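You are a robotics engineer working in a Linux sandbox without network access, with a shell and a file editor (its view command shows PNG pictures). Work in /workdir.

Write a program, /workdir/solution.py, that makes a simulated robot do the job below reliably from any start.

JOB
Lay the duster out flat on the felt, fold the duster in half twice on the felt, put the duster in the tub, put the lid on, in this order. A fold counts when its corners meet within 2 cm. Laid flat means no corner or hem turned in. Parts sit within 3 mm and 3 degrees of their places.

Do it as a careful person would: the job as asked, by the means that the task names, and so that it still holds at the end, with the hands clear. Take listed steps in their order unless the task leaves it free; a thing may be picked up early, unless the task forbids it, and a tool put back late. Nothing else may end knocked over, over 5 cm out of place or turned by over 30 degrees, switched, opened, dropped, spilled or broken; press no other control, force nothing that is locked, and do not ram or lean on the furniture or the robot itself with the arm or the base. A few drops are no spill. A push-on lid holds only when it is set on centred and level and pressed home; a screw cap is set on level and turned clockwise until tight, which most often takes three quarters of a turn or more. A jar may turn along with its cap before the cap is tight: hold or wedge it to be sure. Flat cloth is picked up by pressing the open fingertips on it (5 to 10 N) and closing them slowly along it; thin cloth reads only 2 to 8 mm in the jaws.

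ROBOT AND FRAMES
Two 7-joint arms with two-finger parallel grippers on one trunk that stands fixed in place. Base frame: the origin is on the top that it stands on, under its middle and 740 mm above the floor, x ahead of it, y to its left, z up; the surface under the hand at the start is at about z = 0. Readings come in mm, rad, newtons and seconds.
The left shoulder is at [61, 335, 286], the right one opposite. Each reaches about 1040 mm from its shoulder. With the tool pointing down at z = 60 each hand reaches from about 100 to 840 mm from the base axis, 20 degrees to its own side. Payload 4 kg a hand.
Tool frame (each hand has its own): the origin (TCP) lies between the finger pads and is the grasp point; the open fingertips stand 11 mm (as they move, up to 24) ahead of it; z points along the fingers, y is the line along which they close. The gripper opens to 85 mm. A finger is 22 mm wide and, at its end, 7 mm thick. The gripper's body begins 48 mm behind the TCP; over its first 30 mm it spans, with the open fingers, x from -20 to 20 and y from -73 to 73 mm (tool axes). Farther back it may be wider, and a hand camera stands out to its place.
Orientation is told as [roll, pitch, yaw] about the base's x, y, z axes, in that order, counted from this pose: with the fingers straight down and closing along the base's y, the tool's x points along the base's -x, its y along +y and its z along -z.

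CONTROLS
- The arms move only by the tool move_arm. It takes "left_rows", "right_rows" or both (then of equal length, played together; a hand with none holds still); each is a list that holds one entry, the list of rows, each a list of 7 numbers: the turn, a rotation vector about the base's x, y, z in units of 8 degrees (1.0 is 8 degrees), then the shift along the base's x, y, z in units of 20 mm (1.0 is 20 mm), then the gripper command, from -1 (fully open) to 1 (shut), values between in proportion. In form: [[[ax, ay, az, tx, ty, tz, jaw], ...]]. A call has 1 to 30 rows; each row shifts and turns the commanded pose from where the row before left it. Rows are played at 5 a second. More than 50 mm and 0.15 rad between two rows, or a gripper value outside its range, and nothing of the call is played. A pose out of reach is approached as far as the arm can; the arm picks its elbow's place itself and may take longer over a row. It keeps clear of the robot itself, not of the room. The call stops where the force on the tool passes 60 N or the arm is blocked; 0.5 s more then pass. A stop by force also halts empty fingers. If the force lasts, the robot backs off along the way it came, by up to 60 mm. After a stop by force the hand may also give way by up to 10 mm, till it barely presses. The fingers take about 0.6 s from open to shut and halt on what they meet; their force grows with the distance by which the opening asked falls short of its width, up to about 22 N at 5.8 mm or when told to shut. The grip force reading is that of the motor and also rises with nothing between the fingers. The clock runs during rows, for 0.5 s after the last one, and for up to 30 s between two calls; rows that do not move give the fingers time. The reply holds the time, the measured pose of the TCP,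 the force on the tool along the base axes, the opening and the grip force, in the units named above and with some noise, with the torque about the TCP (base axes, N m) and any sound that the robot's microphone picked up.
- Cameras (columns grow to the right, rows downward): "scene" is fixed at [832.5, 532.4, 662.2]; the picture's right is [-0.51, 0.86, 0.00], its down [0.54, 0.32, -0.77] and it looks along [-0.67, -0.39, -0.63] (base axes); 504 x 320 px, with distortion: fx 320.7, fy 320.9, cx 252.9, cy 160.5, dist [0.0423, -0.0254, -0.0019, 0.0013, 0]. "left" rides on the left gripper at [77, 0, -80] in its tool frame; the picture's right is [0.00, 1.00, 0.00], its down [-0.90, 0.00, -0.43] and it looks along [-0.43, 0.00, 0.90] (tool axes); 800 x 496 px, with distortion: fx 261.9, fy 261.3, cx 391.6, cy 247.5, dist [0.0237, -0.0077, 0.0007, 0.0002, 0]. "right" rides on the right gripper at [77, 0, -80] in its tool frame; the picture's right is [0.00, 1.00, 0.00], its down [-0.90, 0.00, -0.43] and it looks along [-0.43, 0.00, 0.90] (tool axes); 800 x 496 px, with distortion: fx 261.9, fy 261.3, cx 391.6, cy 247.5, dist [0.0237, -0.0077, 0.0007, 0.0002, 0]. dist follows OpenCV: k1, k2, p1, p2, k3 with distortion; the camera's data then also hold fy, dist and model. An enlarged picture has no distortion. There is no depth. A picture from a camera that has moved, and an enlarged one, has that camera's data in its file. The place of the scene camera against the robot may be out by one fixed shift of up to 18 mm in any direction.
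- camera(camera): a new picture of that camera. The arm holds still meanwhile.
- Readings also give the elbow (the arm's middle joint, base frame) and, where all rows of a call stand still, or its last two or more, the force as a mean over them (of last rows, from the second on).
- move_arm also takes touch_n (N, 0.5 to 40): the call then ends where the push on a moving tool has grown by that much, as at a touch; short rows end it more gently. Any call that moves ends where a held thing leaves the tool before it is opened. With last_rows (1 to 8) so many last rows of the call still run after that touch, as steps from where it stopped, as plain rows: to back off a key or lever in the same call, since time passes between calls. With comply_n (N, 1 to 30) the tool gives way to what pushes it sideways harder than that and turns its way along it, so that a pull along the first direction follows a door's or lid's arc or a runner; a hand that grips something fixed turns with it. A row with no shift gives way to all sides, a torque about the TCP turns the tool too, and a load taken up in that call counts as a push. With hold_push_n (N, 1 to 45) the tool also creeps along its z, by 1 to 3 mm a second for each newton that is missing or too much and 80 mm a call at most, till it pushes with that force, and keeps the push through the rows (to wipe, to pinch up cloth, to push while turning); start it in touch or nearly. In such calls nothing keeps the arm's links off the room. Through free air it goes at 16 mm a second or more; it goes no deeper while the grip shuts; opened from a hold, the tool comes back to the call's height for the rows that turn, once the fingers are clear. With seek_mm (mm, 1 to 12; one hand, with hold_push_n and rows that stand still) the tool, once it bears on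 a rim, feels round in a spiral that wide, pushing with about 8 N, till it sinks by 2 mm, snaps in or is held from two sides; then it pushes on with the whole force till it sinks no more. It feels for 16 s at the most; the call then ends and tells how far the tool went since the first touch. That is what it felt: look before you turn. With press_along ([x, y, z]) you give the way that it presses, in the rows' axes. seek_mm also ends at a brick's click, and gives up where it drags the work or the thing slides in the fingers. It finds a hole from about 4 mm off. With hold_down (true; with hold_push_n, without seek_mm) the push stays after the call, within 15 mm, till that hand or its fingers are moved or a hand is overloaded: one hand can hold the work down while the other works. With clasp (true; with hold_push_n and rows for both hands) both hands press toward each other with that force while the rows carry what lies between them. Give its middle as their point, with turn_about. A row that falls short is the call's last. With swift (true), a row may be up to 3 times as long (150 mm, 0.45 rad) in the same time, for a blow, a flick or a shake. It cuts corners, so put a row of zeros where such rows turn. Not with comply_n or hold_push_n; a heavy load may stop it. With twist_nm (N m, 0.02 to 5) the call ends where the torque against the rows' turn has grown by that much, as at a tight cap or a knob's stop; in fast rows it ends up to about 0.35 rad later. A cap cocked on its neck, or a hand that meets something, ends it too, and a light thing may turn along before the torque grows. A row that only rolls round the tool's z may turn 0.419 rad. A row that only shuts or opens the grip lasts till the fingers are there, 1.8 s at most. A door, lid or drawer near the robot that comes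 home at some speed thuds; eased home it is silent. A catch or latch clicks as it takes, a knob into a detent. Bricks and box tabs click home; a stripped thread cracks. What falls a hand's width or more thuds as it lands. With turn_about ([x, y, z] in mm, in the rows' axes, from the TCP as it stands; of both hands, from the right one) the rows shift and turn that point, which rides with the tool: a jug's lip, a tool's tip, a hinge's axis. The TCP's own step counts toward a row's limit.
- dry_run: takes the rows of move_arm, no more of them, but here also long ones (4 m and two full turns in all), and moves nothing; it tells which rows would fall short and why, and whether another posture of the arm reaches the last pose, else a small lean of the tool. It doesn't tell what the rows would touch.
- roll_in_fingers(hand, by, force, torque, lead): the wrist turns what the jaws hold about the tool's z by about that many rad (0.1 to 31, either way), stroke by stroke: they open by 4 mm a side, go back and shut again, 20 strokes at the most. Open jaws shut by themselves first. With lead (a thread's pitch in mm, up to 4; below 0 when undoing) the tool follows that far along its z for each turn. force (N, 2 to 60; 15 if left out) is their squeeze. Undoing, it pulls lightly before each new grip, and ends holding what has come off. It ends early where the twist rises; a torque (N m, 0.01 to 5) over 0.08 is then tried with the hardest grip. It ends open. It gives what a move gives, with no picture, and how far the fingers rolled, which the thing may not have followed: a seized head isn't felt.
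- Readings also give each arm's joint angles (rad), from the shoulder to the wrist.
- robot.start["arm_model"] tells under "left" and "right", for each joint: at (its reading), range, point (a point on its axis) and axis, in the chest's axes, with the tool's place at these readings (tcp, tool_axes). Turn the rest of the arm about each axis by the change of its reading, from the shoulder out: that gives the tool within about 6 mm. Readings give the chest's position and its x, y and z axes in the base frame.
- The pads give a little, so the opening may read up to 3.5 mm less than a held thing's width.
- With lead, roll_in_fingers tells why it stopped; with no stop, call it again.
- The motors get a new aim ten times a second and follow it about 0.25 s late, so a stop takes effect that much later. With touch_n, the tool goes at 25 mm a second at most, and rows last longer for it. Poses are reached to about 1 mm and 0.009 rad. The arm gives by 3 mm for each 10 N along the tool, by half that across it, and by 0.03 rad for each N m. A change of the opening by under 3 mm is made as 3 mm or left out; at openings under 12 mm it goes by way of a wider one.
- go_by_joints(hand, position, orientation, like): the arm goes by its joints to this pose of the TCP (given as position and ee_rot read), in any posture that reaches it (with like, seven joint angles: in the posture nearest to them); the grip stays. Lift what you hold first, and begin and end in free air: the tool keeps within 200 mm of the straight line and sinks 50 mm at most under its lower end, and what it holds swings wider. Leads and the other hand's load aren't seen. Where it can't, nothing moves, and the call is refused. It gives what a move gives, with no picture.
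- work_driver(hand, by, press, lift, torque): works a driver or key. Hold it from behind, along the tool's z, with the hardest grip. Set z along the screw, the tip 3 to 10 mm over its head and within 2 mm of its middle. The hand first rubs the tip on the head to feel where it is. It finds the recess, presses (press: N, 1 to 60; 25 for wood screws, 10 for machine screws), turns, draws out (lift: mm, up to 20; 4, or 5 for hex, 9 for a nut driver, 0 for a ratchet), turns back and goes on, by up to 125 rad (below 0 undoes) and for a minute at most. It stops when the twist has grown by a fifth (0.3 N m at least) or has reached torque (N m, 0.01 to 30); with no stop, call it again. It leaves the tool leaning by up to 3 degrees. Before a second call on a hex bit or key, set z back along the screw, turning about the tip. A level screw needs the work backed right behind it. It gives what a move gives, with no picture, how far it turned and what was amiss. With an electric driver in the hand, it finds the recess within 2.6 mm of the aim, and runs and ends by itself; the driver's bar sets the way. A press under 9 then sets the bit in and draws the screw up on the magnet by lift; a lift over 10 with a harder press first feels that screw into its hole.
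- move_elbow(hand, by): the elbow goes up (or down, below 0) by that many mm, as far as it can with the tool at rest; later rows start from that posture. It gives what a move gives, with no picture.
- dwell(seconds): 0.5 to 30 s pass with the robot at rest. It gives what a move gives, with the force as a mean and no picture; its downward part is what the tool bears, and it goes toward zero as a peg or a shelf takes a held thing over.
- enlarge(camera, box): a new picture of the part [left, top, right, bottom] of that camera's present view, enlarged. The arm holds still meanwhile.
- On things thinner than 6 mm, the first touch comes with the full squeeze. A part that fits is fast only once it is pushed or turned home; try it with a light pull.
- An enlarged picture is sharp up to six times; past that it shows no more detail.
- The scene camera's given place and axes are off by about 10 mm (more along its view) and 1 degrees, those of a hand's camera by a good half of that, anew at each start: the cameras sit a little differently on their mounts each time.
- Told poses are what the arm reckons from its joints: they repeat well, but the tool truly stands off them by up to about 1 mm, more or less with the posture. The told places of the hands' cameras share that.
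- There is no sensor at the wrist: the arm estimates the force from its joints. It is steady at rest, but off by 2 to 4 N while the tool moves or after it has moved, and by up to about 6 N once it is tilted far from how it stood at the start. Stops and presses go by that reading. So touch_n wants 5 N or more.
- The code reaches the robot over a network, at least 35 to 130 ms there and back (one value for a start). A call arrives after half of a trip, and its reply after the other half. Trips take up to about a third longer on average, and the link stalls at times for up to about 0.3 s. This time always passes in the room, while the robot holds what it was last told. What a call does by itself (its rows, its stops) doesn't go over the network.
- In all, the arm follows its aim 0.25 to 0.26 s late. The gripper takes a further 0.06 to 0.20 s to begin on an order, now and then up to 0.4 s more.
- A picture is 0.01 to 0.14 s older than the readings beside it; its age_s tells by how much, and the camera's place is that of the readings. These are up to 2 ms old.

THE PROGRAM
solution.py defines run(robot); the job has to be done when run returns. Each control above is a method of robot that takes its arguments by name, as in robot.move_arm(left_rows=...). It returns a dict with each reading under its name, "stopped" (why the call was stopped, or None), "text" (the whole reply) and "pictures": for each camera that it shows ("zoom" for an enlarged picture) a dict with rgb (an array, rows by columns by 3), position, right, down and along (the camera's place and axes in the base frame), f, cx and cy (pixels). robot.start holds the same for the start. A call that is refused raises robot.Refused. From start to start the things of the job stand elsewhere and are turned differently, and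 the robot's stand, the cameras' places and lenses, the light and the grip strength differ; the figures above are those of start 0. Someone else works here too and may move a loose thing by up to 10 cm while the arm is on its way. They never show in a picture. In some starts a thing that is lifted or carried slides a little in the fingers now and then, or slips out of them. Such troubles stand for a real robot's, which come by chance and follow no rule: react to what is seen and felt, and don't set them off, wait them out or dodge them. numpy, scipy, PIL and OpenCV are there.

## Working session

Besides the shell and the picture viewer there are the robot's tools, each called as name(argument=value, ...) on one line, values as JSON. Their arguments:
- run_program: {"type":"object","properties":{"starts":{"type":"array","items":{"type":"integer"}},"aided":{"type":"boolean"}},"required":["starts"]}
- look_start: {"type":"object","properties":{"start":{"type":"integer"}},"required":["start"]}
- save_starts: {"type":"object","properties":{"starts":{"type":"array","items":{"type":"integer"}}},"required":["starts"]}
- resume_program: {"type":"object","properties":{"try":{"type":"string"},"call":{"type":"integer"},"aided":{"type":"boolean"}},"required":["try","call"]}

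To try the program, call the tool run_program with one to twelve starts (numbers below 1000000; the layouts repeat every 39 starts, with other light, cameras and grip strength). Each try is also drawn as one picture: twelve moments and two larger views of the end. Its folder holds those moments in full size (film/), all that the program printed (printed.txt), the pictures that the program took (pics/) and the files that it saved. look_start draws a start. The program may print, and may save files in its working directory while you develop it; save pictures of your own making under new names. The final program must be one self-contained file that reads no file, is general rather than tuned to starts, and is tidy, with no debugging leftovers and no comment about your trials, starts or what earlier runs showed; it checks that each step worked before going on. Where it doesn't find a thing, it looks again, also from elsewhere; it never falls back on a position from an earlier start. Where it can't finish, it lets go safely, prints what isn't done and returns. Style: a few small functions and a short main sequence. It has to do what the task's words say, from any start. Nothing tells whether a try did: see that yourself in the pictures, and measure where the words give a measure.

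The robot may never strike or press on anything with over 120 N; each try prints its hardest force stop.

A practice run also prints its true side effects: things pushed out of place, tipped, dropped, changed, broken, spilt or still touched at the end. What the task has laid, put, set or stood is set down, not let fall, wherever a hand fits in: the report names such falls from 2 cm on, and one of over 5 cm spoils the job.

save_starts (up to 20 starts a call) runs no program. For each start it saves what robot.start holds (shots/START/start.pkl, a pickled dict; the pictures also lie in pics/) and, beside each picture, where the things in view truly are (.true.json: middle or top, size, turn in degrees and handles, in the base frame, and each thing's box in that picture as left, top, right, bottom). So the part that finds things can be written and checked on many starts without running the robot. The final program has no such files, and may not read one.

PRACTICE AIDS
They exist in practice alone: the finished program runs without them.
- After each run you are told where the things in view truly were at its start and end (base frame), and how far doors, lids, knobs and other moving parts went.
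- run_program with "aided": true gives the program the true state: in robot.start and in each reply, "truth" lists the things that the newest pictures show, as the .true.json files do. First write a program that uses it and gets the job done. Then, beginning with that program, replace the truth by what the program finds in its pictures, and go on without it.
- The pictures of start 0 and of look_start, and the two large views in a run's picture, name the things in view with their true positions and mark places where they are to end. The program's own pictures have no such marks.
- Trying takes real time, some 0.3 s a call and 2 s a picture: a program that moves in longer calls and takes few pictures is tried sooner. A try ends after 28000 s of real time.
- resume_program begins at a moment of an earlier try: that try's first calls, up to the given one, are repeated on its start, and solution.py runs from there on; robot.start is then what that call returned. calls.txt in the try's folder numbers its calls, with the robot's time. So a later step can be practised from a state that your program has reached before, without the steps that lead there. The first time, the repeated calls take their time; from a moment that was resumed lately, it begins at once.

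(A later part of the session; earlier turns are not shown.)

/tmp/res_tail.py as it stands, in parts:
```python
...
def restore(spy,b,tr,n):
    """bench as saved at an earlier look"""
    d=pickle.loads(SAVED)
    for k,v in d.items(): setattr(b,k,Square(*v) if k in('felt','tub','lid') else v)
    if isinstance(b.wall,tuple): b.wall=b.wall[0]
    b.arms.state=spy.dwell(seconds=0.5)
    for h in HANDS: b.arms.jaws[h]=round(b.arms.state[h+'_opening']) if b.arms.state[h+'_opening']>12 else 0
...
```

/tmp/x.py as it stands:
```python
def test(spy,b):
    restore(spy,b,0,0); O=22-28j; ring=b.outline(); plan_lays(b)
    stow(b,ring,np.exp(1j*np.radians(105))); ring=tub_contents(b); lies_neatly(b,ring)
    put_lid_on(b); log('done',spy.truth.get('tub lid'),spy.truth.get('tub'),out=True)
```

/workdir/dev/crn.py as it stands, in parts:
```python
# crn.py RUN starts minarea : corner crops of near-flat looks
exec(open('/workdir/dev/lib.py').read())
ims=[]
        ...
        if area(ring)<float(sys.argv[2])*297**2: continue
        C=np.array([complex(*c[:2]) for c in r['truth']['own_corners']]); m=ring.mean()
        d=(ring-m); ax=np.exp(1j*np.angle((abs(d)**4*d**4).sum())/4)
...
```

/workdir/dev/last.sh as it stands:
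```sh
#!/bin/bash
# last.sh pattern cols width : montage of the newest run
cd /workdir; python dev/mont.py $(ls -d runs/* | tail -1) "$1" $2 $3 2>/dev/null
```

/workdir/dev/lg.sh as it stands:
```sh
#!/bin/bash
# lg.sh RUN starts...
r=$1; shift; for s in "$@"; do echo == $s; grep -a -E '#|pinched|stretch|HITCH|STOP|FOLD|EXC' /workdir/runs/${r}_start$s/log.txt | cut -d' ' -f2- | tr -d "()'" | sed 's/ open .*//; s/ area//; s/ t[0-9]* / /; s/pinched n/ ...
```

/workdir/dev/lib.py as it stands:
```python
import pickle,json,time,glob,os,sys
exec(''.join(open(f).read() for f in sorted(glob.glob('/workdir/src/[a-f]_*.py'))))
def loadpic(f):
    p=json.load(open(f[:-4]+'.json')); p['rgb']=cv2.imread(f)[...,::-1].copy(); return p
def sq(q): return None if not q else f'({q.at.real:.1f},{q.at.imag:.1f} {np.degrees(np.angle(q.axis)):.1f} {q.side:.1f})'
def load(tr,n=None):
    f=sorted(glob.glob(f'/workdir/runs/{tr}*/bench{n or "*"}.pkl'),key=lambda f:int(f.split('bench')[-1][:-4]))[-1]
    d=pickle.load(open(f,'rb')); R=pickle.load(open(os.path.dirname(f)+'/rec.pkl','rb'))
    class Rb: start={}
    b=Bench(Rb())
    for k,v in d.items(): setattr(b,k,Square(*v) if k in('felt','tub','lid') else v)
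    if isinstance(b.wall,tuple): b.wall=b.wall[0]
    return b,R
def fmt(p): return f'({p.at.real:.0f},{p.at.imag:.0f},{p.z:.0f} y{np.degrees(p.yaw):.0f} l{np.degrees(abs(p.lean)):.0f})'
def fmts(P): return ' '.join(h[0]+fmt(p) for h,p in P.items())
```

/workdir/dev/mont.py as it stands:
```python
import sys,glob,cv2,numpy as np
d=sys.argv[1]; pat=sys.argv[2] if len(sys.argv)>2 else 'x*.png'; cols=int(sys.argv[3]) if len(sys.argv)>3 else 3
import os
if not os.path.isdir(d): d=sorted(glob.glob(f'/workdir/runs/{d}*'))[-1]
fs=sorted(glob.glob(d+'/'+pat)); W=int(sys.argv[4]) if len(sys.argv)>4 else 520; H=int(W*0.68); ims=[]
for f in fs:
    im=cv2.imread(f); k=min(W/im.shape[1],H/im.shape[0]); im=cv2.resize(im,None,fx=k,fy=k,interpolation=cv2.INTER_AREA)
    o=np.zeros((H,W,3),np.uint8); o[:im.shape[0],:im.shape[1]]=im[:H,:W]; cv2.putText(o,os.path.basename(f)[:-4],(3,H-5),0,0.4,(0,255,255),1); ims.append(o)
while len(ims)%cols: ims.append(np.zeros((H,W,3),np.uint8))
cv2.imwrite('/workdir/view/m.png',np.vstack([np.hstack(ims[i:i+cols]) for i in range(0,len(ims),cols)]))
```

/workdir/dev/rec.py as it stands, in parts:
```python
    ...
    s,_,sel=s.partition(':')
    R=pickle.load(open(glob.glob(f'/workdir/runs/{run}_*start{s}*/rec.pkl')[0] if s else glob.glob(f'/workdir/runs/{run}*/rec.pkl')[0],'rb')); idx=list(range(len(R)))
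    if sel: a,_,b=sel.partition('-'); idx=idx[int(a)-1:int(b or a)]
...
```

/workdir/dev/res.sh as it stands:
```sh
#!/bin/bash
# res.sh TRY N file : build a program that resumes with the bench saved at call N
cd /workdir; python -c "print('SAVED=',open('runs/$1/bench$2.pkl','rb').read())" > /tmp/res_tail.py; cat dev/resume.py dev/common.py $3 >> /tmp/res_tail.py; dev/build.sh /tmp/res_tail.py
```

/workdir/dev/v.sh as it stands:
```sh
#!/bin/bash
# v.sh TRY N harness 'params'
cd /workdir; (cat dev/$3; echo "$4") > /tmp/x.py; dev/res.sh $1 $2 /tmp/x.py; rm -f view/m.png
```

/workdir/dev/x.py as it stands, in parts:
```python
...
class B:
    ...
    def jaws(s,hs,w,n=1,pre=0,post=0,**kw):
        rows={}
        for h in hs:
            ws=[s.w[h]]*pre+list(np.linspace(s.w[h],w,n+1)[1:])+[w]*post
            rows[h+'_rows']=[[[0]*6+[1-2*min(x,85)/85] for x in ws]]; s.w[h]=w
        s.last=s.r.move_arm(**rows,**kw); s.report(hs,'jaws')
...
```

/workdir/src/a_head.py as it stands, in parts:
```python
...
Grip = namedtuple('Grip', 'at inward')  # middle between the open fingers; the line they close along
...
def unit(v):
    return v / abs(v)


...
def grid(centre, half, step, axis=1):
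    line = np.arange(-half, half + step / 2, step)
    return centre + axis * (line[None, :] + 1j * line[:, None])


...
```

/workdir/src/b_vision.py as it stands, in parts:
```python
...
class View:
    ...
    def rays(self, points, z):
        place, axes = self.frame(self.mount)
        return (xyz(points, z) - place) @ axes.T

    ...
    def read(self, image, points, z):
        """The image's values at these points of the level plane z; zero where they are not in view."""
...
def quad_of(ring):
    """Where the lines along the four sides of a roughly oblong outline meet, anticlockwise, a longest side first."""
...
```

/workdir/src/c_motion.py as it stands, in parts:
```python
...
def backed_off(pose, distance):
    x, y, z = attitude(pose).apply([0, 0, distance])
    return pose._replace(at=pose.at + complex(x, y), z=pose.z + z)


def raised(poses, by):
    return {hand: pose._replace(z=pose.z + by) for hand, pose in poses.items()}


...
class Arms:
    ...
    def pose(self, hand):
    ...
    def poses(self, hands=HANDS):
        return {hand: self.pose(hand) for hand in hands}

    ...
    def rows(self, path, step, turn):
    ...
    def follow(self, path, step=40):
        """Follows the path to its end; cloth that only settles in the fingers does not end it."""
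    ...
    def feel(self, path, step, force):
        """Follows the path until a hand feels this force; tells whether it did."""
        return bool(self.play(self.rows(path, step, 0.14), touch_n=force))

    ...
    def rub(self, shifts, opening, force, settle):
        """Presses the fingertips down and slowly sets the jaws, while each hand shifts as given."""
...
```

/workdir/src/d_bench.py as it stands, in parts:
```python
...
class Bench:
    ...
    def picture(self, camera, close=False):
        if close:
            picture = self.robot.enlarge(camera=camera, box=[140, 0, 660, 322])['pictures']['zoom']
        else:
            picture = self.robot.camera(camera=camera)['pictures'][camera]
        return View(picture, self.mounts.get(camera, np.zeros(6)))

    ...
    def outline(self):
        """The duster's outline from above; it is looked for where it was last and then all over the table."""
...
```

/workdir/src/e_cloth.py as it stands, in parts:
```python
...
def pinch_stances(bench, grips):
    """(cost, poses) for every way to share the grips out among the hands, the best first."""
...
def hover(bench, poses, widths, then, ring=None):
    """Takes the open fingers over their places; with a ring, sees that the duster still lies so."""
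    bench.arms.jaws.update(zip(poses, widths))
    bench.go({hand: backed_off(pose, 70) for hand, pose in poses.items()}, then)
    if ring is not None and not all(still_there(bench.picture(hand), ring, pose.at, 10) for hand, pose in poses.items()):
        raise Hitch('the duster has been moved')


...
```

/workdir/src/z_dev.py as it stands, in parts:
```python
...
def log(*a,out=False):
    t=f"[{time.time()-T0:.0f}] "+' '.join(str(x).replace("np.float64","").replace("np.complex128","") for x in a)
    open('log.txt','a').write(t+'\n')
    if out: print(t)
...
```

```bash
cd /workdir; W=240 C=8 python dev/rec.py 080 3,6; bash dev/lg.sh 080 3 6
```

```text
== 3

#1 n23 0.241 29 [l, 5.9] 
#2 n41 0.361 46 [l, 5.8, r, 7.0] st 0 132->204 1.6 2.0 
#3 n60 0.657 65 [l, 6.2, r, 6.5] st 0 196->205 2.0 0.8 73 STOP row 21 right hand: held thing left tool; commanded pose is now measured HITCH 73 duster slipped out of fingers 
#4 n81 0.919 88 [l, 4.4, r, 7.5] st 1 215->227 7.2 1.6 
#5 n100 0.919 107 [l, 6.0, r, 7.1] st 0 210->220 2.0 2.0 
#6 n121 0.942 HITCH 130 pinch took nothing 
#7 n138 0.958 145 [l, 5.0, r, 5.2] st 0 215->222 1.6 2.0 
#8 n159 0.962 166 [l, 3.9, r, 6.3] HITCH 168 duster slipped out of fingers 
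#9 n181 0.316 186 [l, 6.0] 
#10 n195 0.356 200 [l, 5.7] 
#11 n209 0.599 214 [l, 4.7, r, 6.5] st 0 198->207 2.4 2.4 
#12 n228 0.819 233 [l, 3.7, r, 6.3] st 0 190->204 2.4 1.6 
#13 n247 0.921 253 [l, 5.9] HITCH 255 duster slipped out of fingers 
#14 n261 0.913 268 [l, 6.8, r, 6.3] st 0 198->220 1.2 2.0 HITCH 276 duster slipped out of fingers 
#15 n284 0.912 291 [l, 6.7, r, 5.1] st 1 230->234 1.6 2.0 
#16 n303 0.921 310 [l, 6.0, r, 6.3] st 0 209->220 2.0 1.6 
#17 n324 0.919 331 [l, 6.6, r, 7.6] st 0 193->222 0.4 2.4 
#18 n348 0.578 353 [l, 4.8, r, 6.4] st 0 191->210 2.0 2.4 
#19 n367 0.736 372 [l, 6.2, r, 5.0] st 0 177->194 2.0 1.6 
#20 n386 0.919 392 [l, 6.3] 
#21 n401 0.338 406 [l, 5.6] 
#22 n415 0.252 420 [l, 4.4] 
#23 n432 0.280 437 [l, 6.7] EXC SystemErrortime limit [run, 1361, fold_and_stow, 1236, flatten, 956, spread, 912, follow, 409, play, 402, g, 1383] 
== 6

#1 n31 0.233 HITCH 36 no clear way for right and left arm 
#2 n42 0.242 49 [l, 5.9] 
#3 n61 0.332 67 [r, 5.1] 
#4 n76 0.265 81 [r, 5.5] 
#5 n90 0.329 95 [l, 5.7, r, 5.8] st 0 206->251 2.9 1.6 
#6 n112 0.420 117 [r, 5.7] 
#7 n129 0.353 134 [l, 6.5, r, 6.1] st 0 190->218 3.2 2.3 
#8 n148 0.431 153 [r, 4.8] 
#9 n162 0.433 167 [l, 5.8, r, 7.1] st 0 192->202 2.3 2.9 
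#10 n181 0.929 189 [l, 4.8, r, 4.6] st 1 226->233 1.6 2.0 
#11 n201 0.952 208 [l, 5.9, r, 7.2] st 1 230->234 2.3 1.6 
#12 n220 0.961 227 [l, 7.4, r, 5.3] st 1 220->230 2.0 2.3 
#13 n239 0.933 247 [l, 6.9, r, 8.2] st 1 230->233 2.9 2.3 
#14 n259 0.945 267 [l, 5.5, r, 6.4] st 0 209->231 2.0 2.0 
#15 n281 0.928 289 [l, 3.4, r, 5.7] st 1 229->233 2.9 2.0 
#16 n301 0.962 307 [l, 5.4] 
#17 n316 0.346 321 [r, 5.2] 
#18 n330 0.437 335 [r, 6.8] 
#19 n344 0.419 349 [r, 6.9] 
#20 n358 0.270 363 [l, 5.9] 
#21 n372 0.369 377 [l, 4.8, r, 4.9] st 0 200->230 2.3 3.2 
#22 n395 0.489 EXC SystemErrortime limit [run, 1361, fold_and_stow, 1236, flatten, 956, spread, 907, pinch, 1408, pinch, 772, rub, 439, play, 402, g, 1383] 
```

View /workdir/view/m.png

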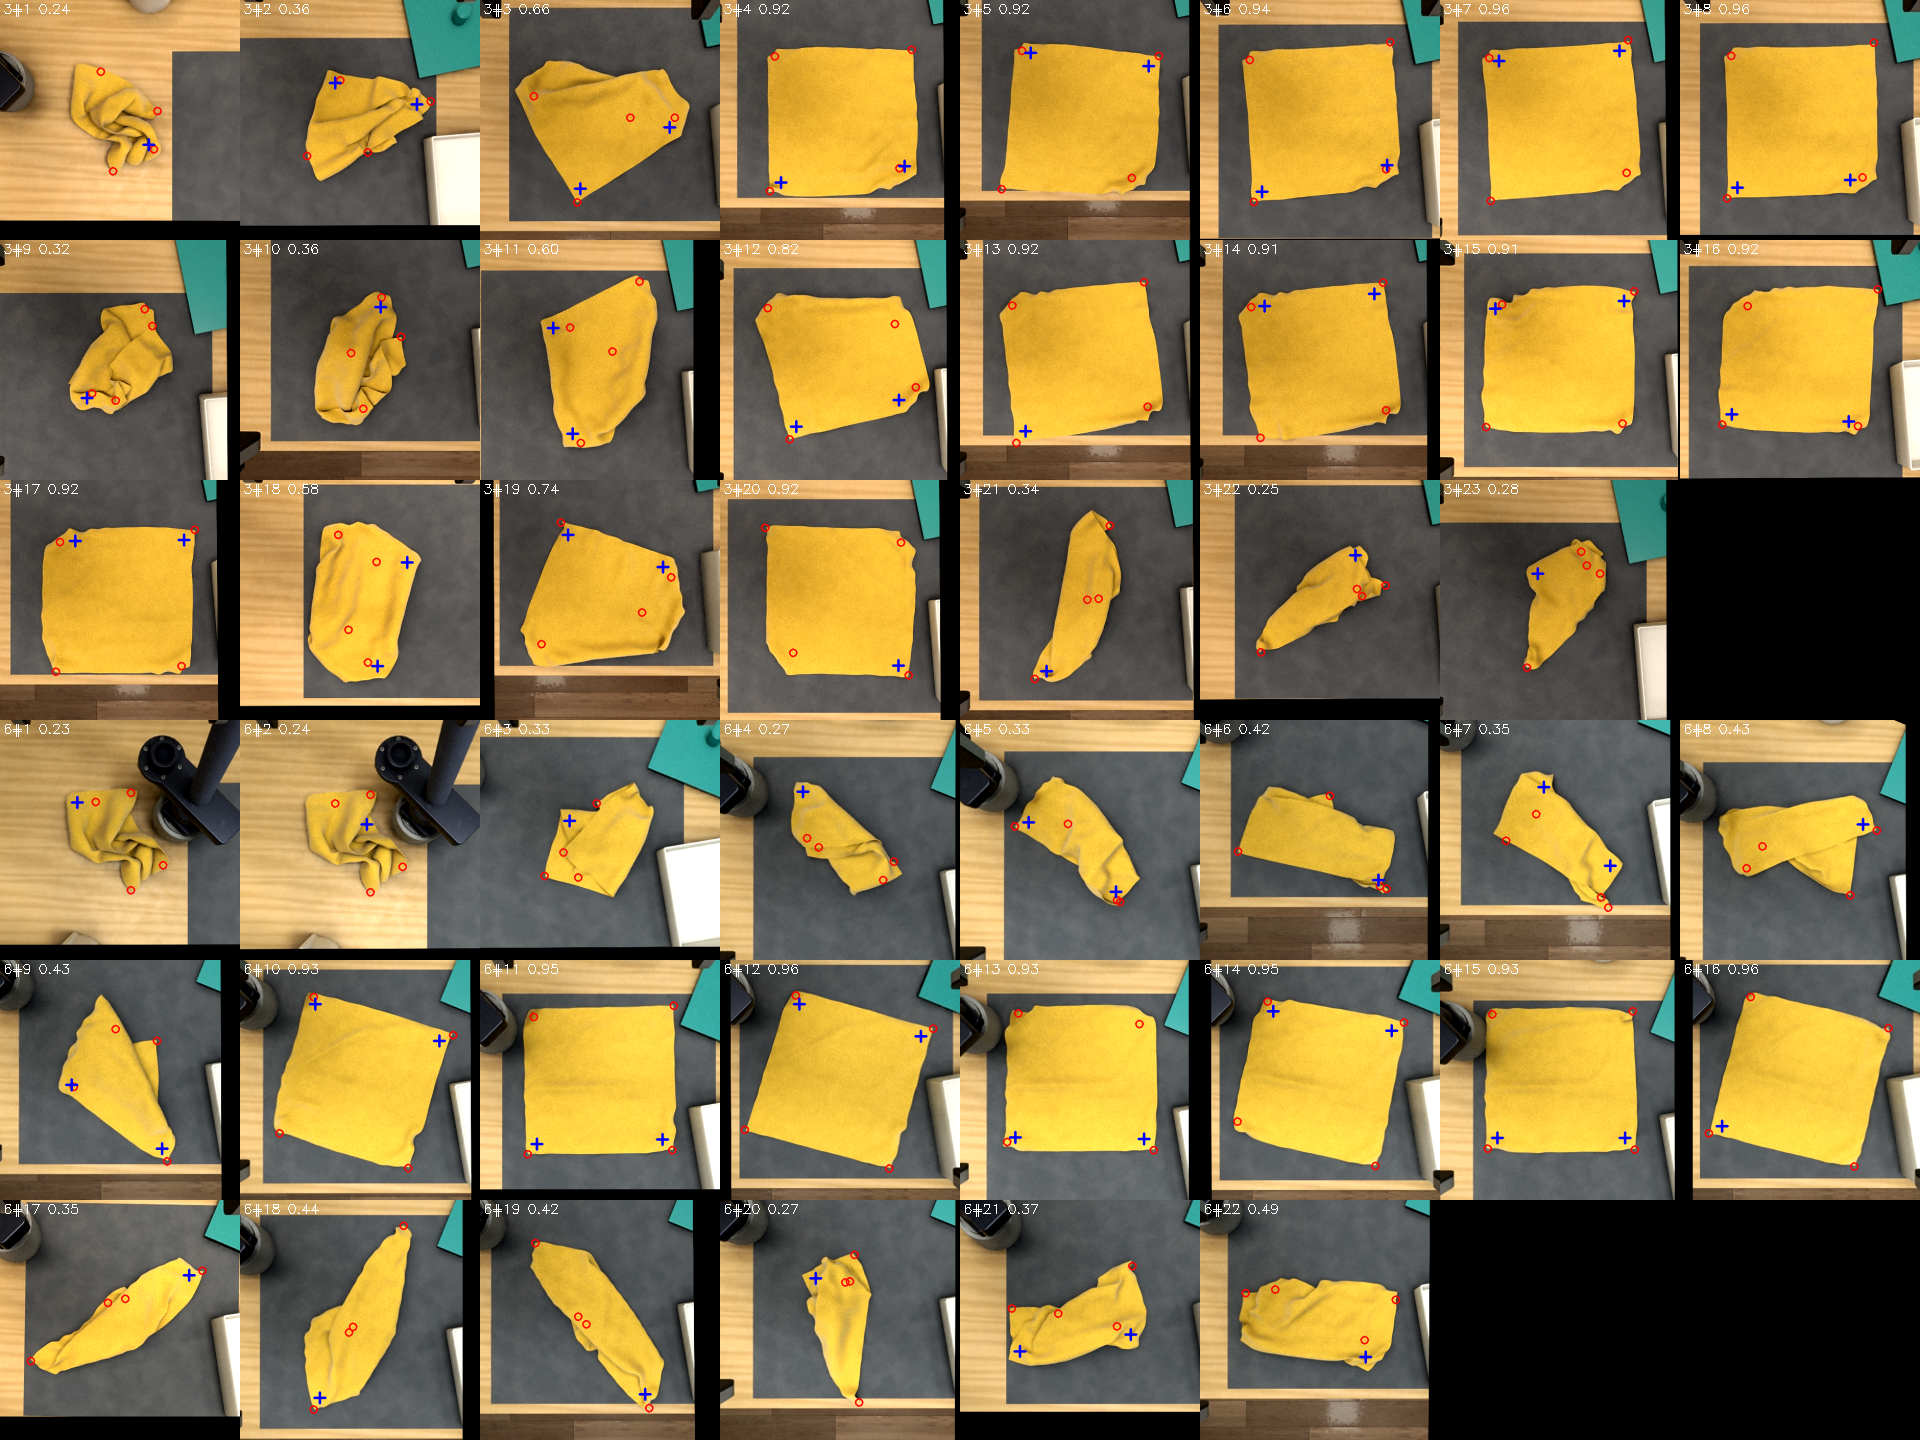

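```bash
cd /workdir; W=240 C=8 PACK=1 python dev/rec.py 080 5,7; bash dev/lg.sh 080 5 7
```

```text
== 5

#1 n22 0.249 HITCH 27 no clear way for right and left arm 
#2 n33 0.238 38 [l, 6.3] 
#3 n47 0.306 53 [r, 5.4] 
#4 n62 0.397 68 [l, 6.7] 
#5 n77 0.427 82 [r, 5.3] 
#6 n91 0.415 96 [r, 6.5] 
#7 n105 0.416 110 [l, 7.9, r, 6.7] st 0 160->184 2.5 1.5 
#8 n124 0.772 129 [l, 6.5, r, 6.0] st 0 236->240 2.5 1.5 
#9 n143 0.931 150 [l, 8.5, r, 6.6] st 1 214->227 2.1 2.1 
#10 n162 0.911 169 [l, 4.9, r, 4.9] st 1 225->235 2.1 1.5 
#11 n181 0.859 186 [l, 5.5, r, 5.6] st 0 231->245 0.4 2.1 
#12 n200 0.823 205 [l, 5.8, r, 5.9] st 0 225->249 2.1 0.4 
#13 n219 0.926 227 [l, 5.8, r, 5.9] st 1 225->234 2.1 2.1 
#14 n239 0.886 244 [l, 4.9, r, 5.4] HITCH 246 duster slipped out of fingers 
#15 n259 0.385 264 [r, 6.6] 
#16 n273 0.423 278 [l, 6.7, r, 5.2] st 0 238->263 2.5 1.5 
#17 n292 0.536 297 [r, 7.0] 
#18 n306 0.405 311 [r, 5.6] HITCH 313 duster slipped out of fingers 
#19 n319 0.397 324 [r, 7.0] 
#20 n333 0.381 338 [r, 5.3] 
#21 n347 0.354 352 [l, 4.6] 
#22 n361 0.424 366 [r, 5.8] 
#23 n375 0.430 EXC SystemErrortime limit [run, 1361, fold_and_stow, 1236, flatten, 956, spread, 907, pinch, 1408, pinch, 770, feel, 424, play, 402, g, 1383] 
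== 7

#1 n23 0.244 30 [l, 5.8] 
#2 n43 0.318 48 [l, 5.1, r, 6.9] st 0 194->279 3.2 1.6 
#3 n63 0.518 68 [l, 5.1] 
#4 n77 0.326 82 [l, 5.2] 
#5 n91 0.360 HITCH 98 pinch took nothing 
#6 n105 0.363 110 [l, 6.4] 
#7 n119 0.388 124 [l, 7.6] 
#8 n133 0.366 138 [l, 4.8] 
#9 n147 0.391 152 [l, 5.4] 
#10 n161 0.357 166 [l, 5.9] 
#11 n175 0.424 180 [l, 6.6] 
#12 n189 0.341 194 [l, 6.7] 
#13 n203 0.309 208 [l, 6.9] 
#14 n217 0.440 222 [l, 5.0] 
#15 n231 0.425 236 [l, 6.6] 
#16 n245 0.459 250 [l, 6.9] 
#17 n259 0.507 HITCH 266 pinch took nothing 
#18 n273 0.505 278 [l, 5.1] 
#19 n287 0.327 HITCH 294 pinch took nothing 
#20 n301 0.333 306 [l, 6.1] 
#21 n315 0.351 320 [l, 5.3, r, 6.3] st 0 259->288 1.9 2.9 
#22 n337 0.639 342 [l, 5.7] 
#23 n351 0.472 356 [l, 7.0] 
#24 n365 0.353 370 [l, 6.6] EXC SystemErrortime limit [run, 1361, fold_and_stow, 1236, flatten, 956, spread, 913, wipe_off, 794, rub, 439, play, 402, g, 1383] 
```

View /workdir/view/m.png

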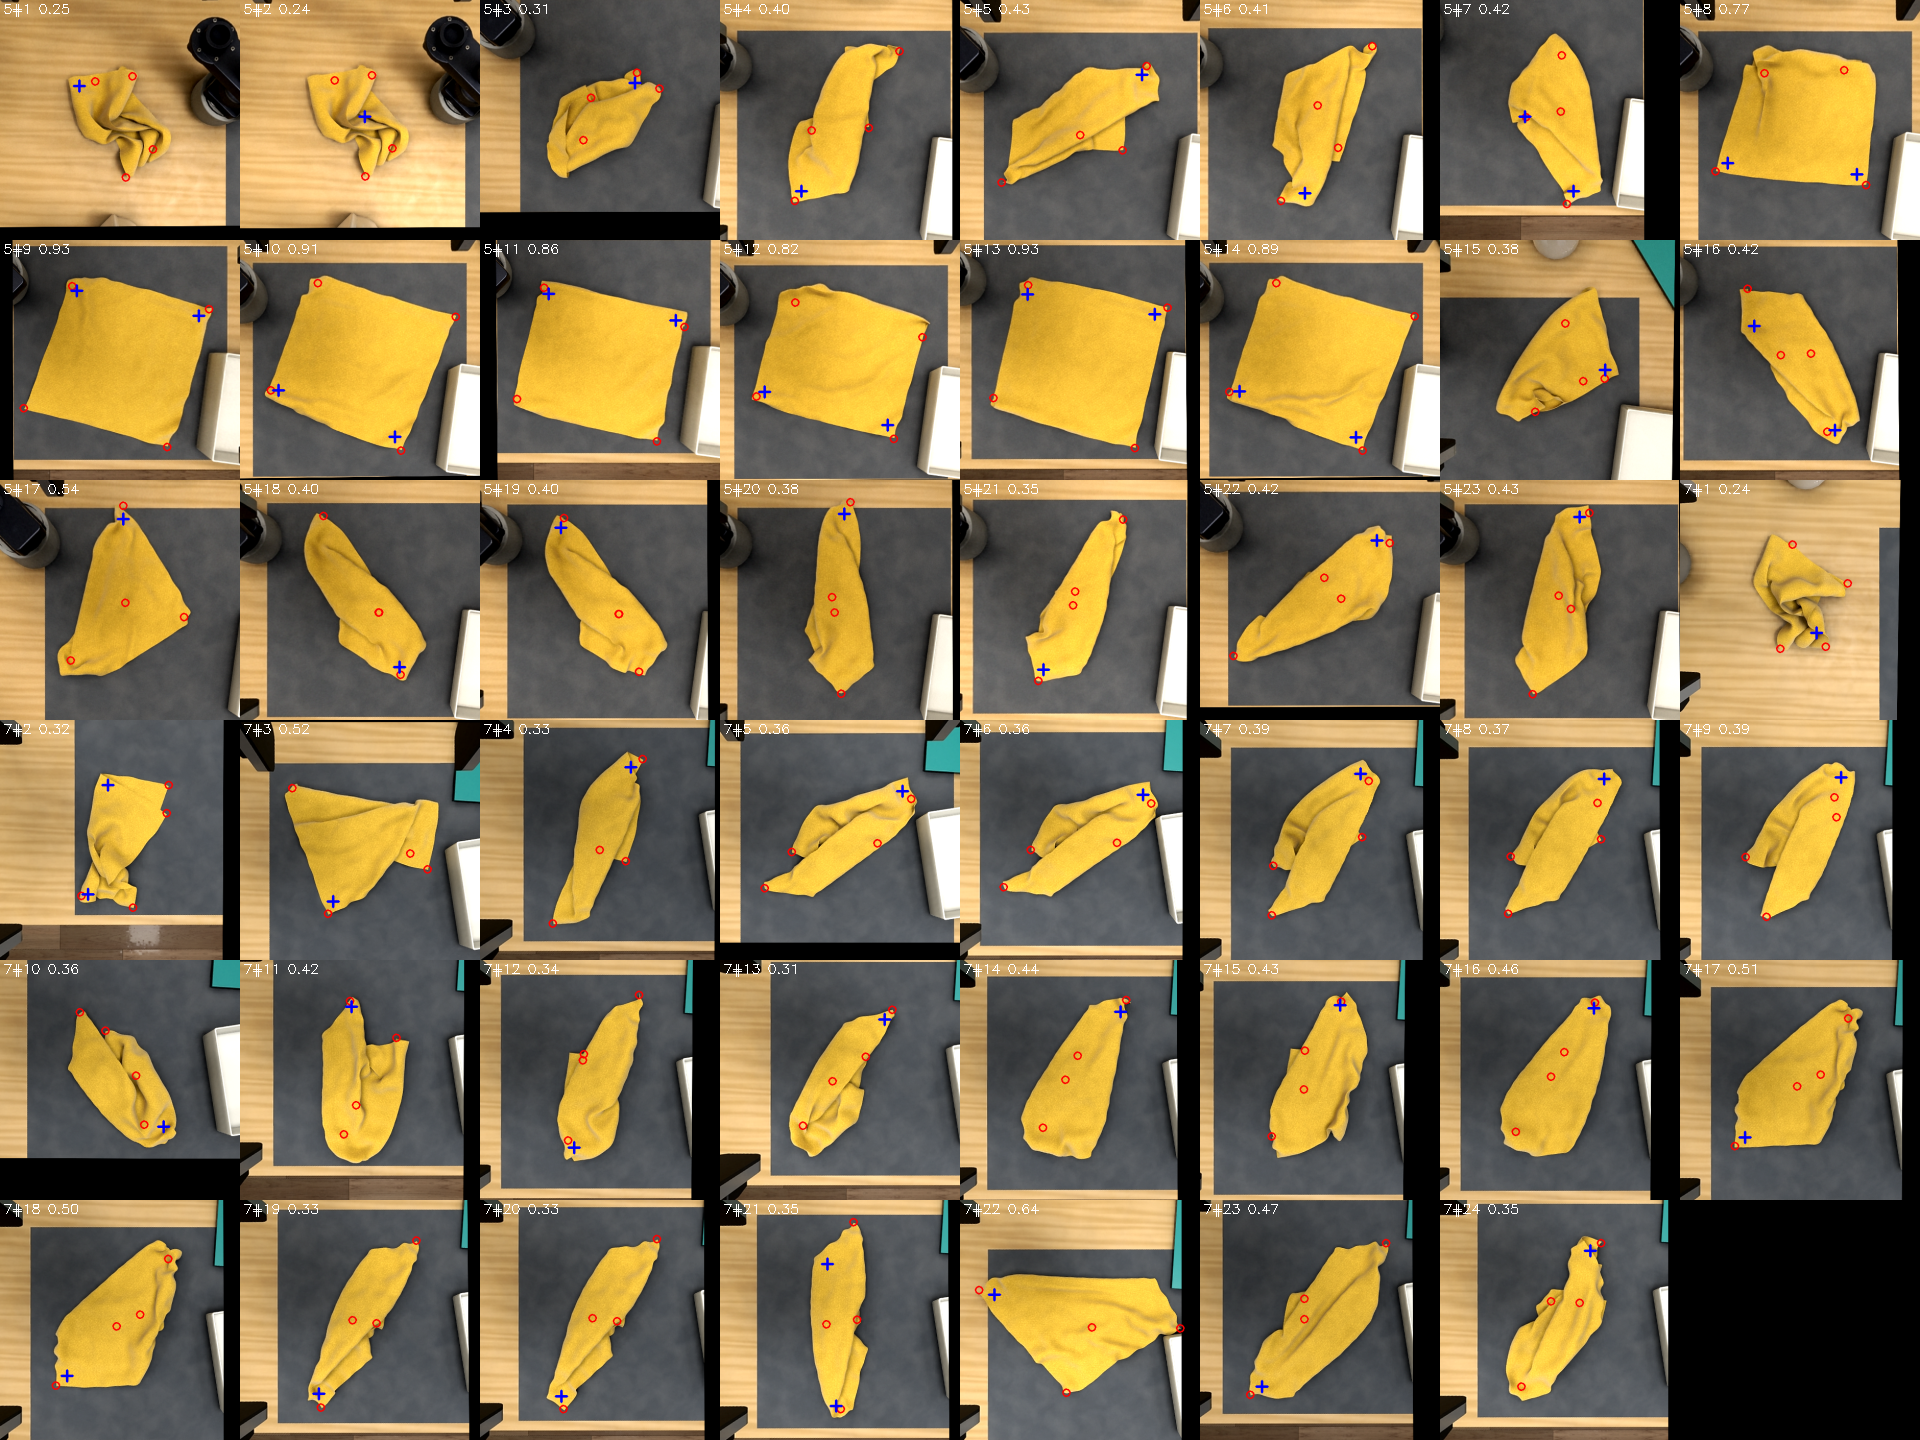

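```bash
cd /workdir; cat dev/crn.py; cat > dev/crn2.py <<'E'
# crn2.py RUN start:first-last : enlarged corners of nearly flat looks
exec(open('/workdir/dev/lib.py').read())
run=sys.argv[1]; rows=[]; S=int(os.environ.get('S',200))
for s in sys.argv[2].split(','):
    s,_,sel=s.partition(':'); d=glob.glob(f'/workdir/runs/{run}_*start{s}')[0]
    R=pickle.load(open(d+'/rec.pkl','rb')); a,_,b=sel.partition('-')
    for i in range(int(a)-1,min(len(R),int(b or a))):
        r=R[i]; C=np.array(r['truth']['own_corners']); Z=C[:,0]+1j*C[:,1]; q=quad_of(r['ring']); ims=[]
        px=lambda p:((p-r['P0'])/r['ax']).conjugate()
        for k in range(4):
            c=q[np.argmin(abs(q-Z[k]))]; u=unit(r['ring'].mean()-c)*np.exp(-1j*np.pi/4)
            P=px(grid(c+u*(40+40j),55,110/(S-1),u)[::-1]); im=cv2.remap(r['img'],np.float32(P.real),np.float32(P.imag),cv2.INTER_CUBIC)[...,::-1].astype(float)
            g=im[...,2]; m=np.median(g[g>150]) if (g>150).any() else 200; im=np.uint8(np.clip((g-m)*3+170,0,255))[...,None].repeat(3,2); im[g<110]=(60,30,30); im=np.ascontiguousarray(im)
            t=(Z[k]-c)/u; cv2.circle(im,(int((t.real+15)*S/110),int(S-(t.imag+15)*S/110)),4,(0,0,255),1)
            held=any(abs(g-c)<70 for g in r.get('grips',[]))
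            cv2.putText(im,f"{s}#{i+1}.{k} z{C[k,2]:.0f} {'GRIP' if held else ''}",(3,13),0,0.45,(0,255,0),1); ims.append(im)
        rows.append(np.hstack(ims))
n=int(os.environ.get('C',2))
while len(rows)%n: rows.append(rows[0]*0)
h=len(rows)//n
cv2.imwrite('/workdir/view/m.png',np.hstack([np.vstack(rows[k*h:k*h+h]) for k in range(n)]))
E
python dev/crn2.py 080 3:4-8,3:13-17,6:10-13
```

```text
# crn.py RUN starts minarea : corner crops of near-flat looks
exec(open('/workdir/dev/lib.py').read())
ims=[]
for f in sorted(sum([glob.glob(f'/workdir/runs/{r}*/rec.pkl') for r in sys.argv[1].split(',')],[])):
    for i,r in enumerate(pickle.load(open(f,'rb'))):
        ring=r['ring']
        if area(ring)<float(sys.argv[2])*297**2: continue
        C=np.array([complex(*c[:2]) for c in r['truth']['own_corners']]); m=ring.mean()
        d=(ring-m); ax=np.exp(1j*np.angle((abs(d)**4*d**4).sum())/4)
        for k in range(4):
            o=ax*1j**k; j=np.argmax(along(C-m,o)); tip=ring[np.argmax(along(ring-m,o))]
            P=(tip-o*22+o*1j*(np.arange(-50,50)[None]*0.9+1j*np.arange(-40,40)[:,None]*0.9)); q=(P-r['P0'])/r['ax']
            im=cv2.remap(r['img'][...,::-1],np.float32(q.real),np.float32(-q.imag),cv2.INTER_CUBIC); im=np.clip((im-60.)*1.5,0,255).astype(np.uint8)
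            t=(C[j]-(tip-o*22))/(o*1j)/0.9; cv2.circle(im,(int(t.real+50),int(t.imag+40)),2,(0,0,255),-1)
            cv2.putText(im,f"{along(tip-m,o):.0f} z{r['truth']['own_corners'][j][2]:.0f}",(1,76),0,0.36,(0,0,0),1)
            if k==0: cv2.putText(im,f.split('/')[3].replace('_start',':')[1:8]+f'#{i+1}',(1,9),0,0.33,(255,255,255),1)
            ims.append(im)
while len(ims)%16: ims.append(ims[0]*0)
cv2.imwrite('/workdir/view/m.png',np.vstack([np.hstack([np.pad(x,((1,1),(0,6*(k%4==3)),(0,0))) for k,x in enumerate(ims[i:i+16])]) for i in range(0,len(ims),16)]))
```

View /workdir/view/m.png

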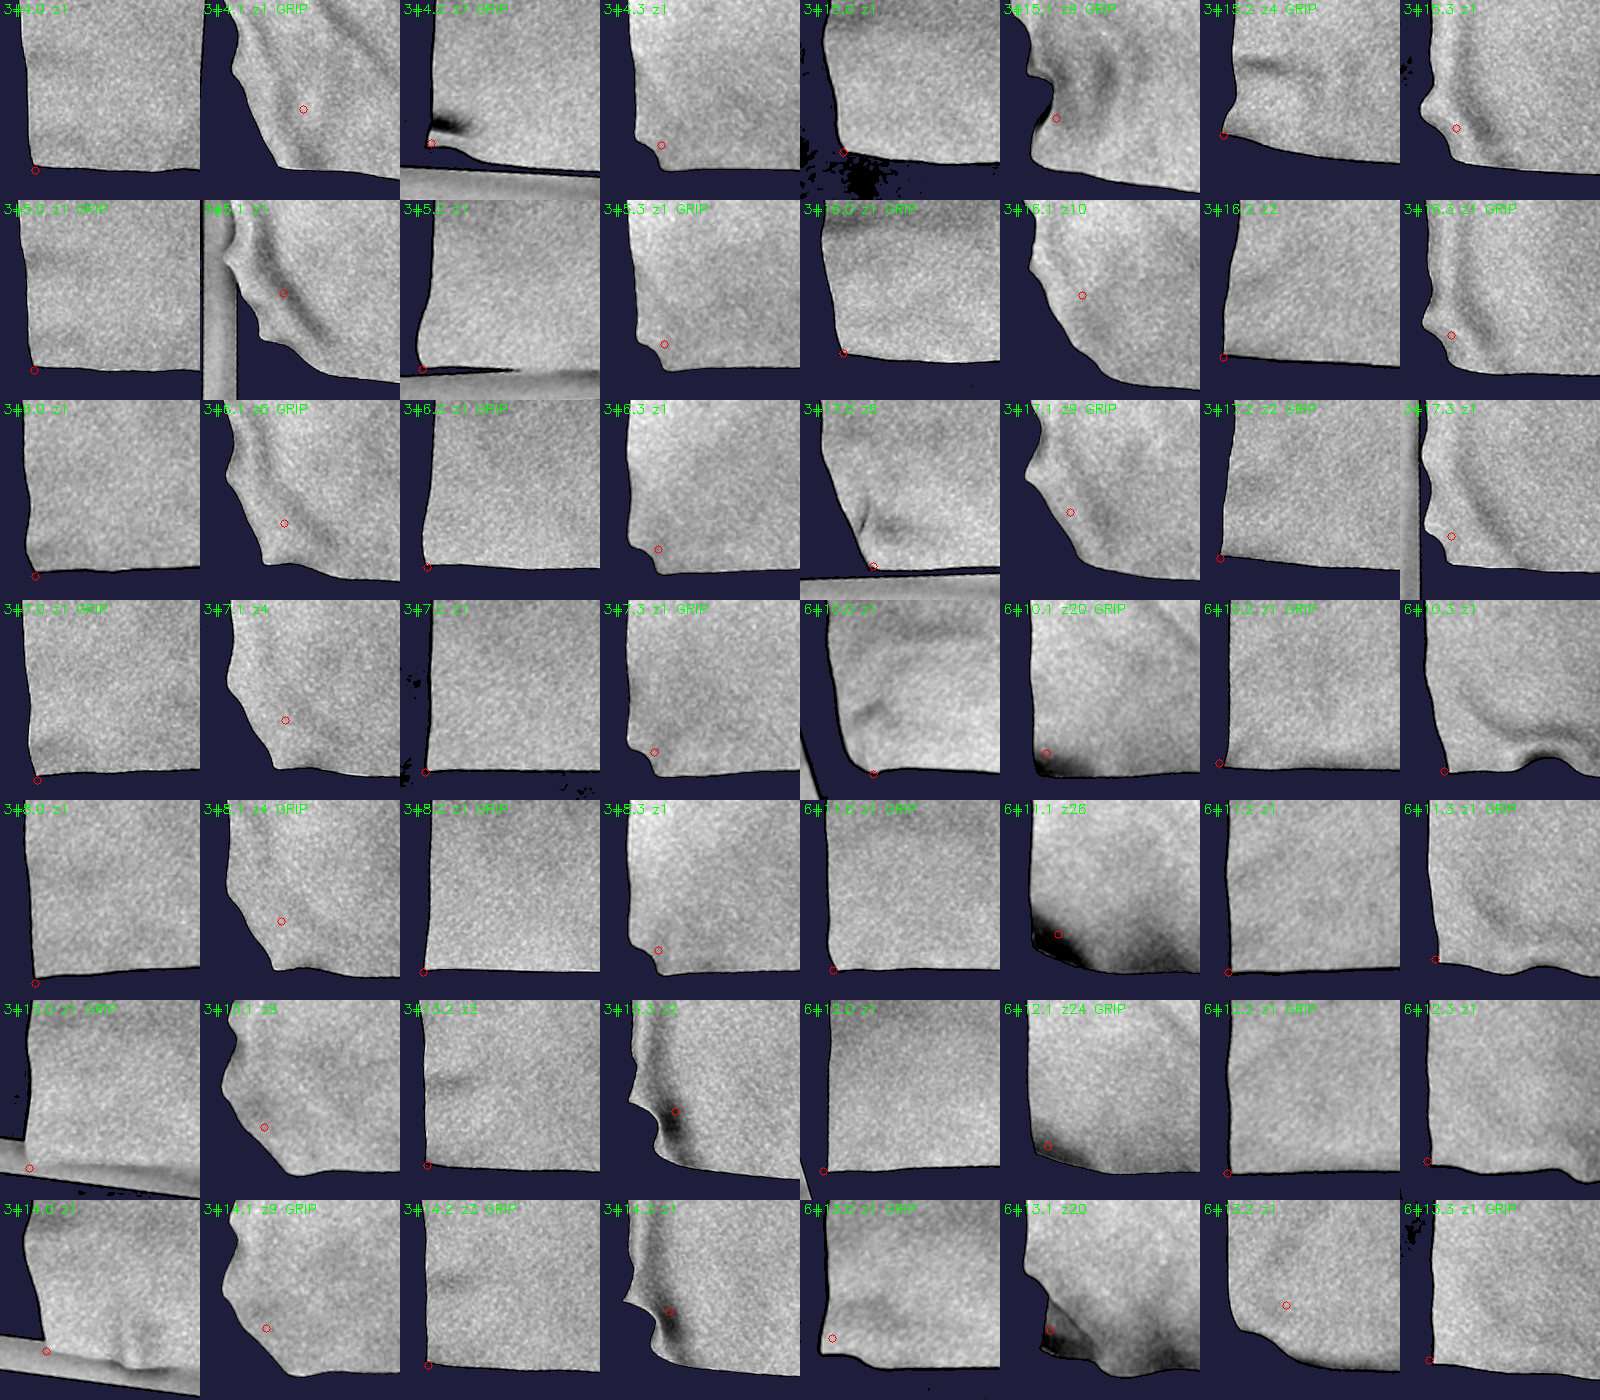

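```bash
cd /workdir; cat > dev/y2.py <<'E'
def test(spy,b):
    restore(spy,b,0,0); A=b.arms; ring=b.outline(); q=quad_of(ring); Z=tc(b)@[1,1j,0]; ideal=[q[np.argmin(abs(q-z))] for z in Z]; m=ring.mean()
    def st(t,k):
        C=tc(b); u=unit(m-ideal[k]); Q=(C@[1,1j,0]-ideal[k])/u; o=(C@[1,1j,0]-Z)
        log(t,k,f'tip in {Q[k].real:.0f} side {Q[k].imag:.0f} z{C[k,2]:.0f}','others moved',np.round(abs(o)).astype(int).tolist(),out=True)
    def pic(h,k,t):
        at=ideal[k]+unit(m-ideal[k])*25; v=b.picture(h); r=v.rays(np.array([at]),2)[0]; p=v.picture; u,w=p['cx']+p['f']*r[0]/r[2],p['cy']+p['f']*r[1]/r[2]; s=p['f']*60/r[2]
        own(b,h,f'{t}{k}',[int(max(0,u-s)),int(max(0,w-s*.75)),int(min(800,u+s)),int(min(496,w+s*.75))]); st(t,k)
    def place(k,d):
        u=unit(m-ideal[k]); c,P=pinch_stances(b,[Grip(ideal[k]+u*d,u)])[0]; return P,u
    for k,op,d,by,F in OPS:
        P,u=place(k,d); (h,p),=P.items()
        if abs(A.pose(h).at-p.at)>100 or A.jaws[h]: hover(b,P,[0],()); pic(h,k,'before')
        else: p=A.pose(h)._replace(at=p.at,z=0); P={h:p}; A.follow([raised(P,40)])
        A.follow([{h:backed_off(p,20)}],20); A.feel([P],5,6); z=A.pose(h).z
        if op=='rub': A.rub({h:u*by},0,F,4)
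        log('  touch z',round(z,1),'end z',round(A.pose(h).z,1),A.state[h+'_contact_force'],out=True)
        A.follow([raised(A.poses([h]),70)],25); pic(h,k,f'{op}{by}_')
E
dev/v.sh 080_start3 121 y2.py "OPS=[(1,'rub',42,35,4),(1,'rub',55,-45,4),(3,'rub',20,22,4),(3,'rub',30,-25,4)]"
```

```text
(no output)
```

resume_program(try="080_start3", call=121, aided=true)

```text
start 3: the program ran to its end; ended at 279 s after 50 calls; force stops 0; side effects: none; picture: runs/081_start3/film.png
truly, at the start (base frame, mm): duster middle [198.0, 102.0, 16.0], its own corners [[288.0, 113.0, 1.0], [261.0, 27.0, 4.0], [107.0, 148.0, 1.0], [240.0, 172.0, 1.0]], 26% lying open; felt top [474.0, 276.0, 0.0], turned 45.0 degrees; duster tub top [730.0, 424.0, 4.0], turned 50.0 degrees; tub middle [730.0, 424.0, 25.0], turned 50.0 degrees; tub lid middle [480.0, 622.0, 17.0], turned -123.0 degrees
truly, at the end (base frame, mm): duster middle [480.0, 290.0, 1.0], its own corners [[462.0, 492.0, 1.0], [641.0, 307.0, 5.0], [494.0, 82.0, 1.0], [297.0, 275.0, 1.0]], 97% lying open; felt top [474.0, 276.0, 0.0], turned 45.0 degrees; duster tub top [817.0, 440.0, 4.0], turned 49.0 degrees; tub middle [817.0, 440.0, 25.0], turned 49.0 degrees; tub lid middle [480.0, 622.0, 17.0], turned -123.0 degrees
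[478] before 1 tip in 42 side -3 z6 others moved [0, 0, 0, 0]
[491]   touch z 1.5 end z 1.4 [1.5, 1.1, 3.1]
[497] rub35_ 1 tip in 56 side -2 z6 others moved [1, 14, 0, 0]
[510]   touch z 1.4 end z 1.3 [-2.1, -1.5, 3.9]
[516] rub-45_ 1 tip in 13 side -1 z5 others moved [20, 29, 22, 24]
[535] before 3 tip in 45 side 1 z1 others moved [20, 29, 22, 24]
[543]   touch z 0.1 end z -0.4 [-1.4, 0.0, 3.7]
[547] rub22_ 3 tip in 41 side -2 z1 others moved [20, 29, 22, 20]
[558]   touch z 0.0 end z -0.5 [1.2, -1.0, 2.5]
[562] rub-25_ 3 tip in 47 side 0 z1 others moved [20, 29, 22, 26]
[562] end t 278.7 calls 50 [(0.94)]
```

```bash
cd /workdir; dev/last.sh 'x*.png' 3 560
```

```text
(no output)
```

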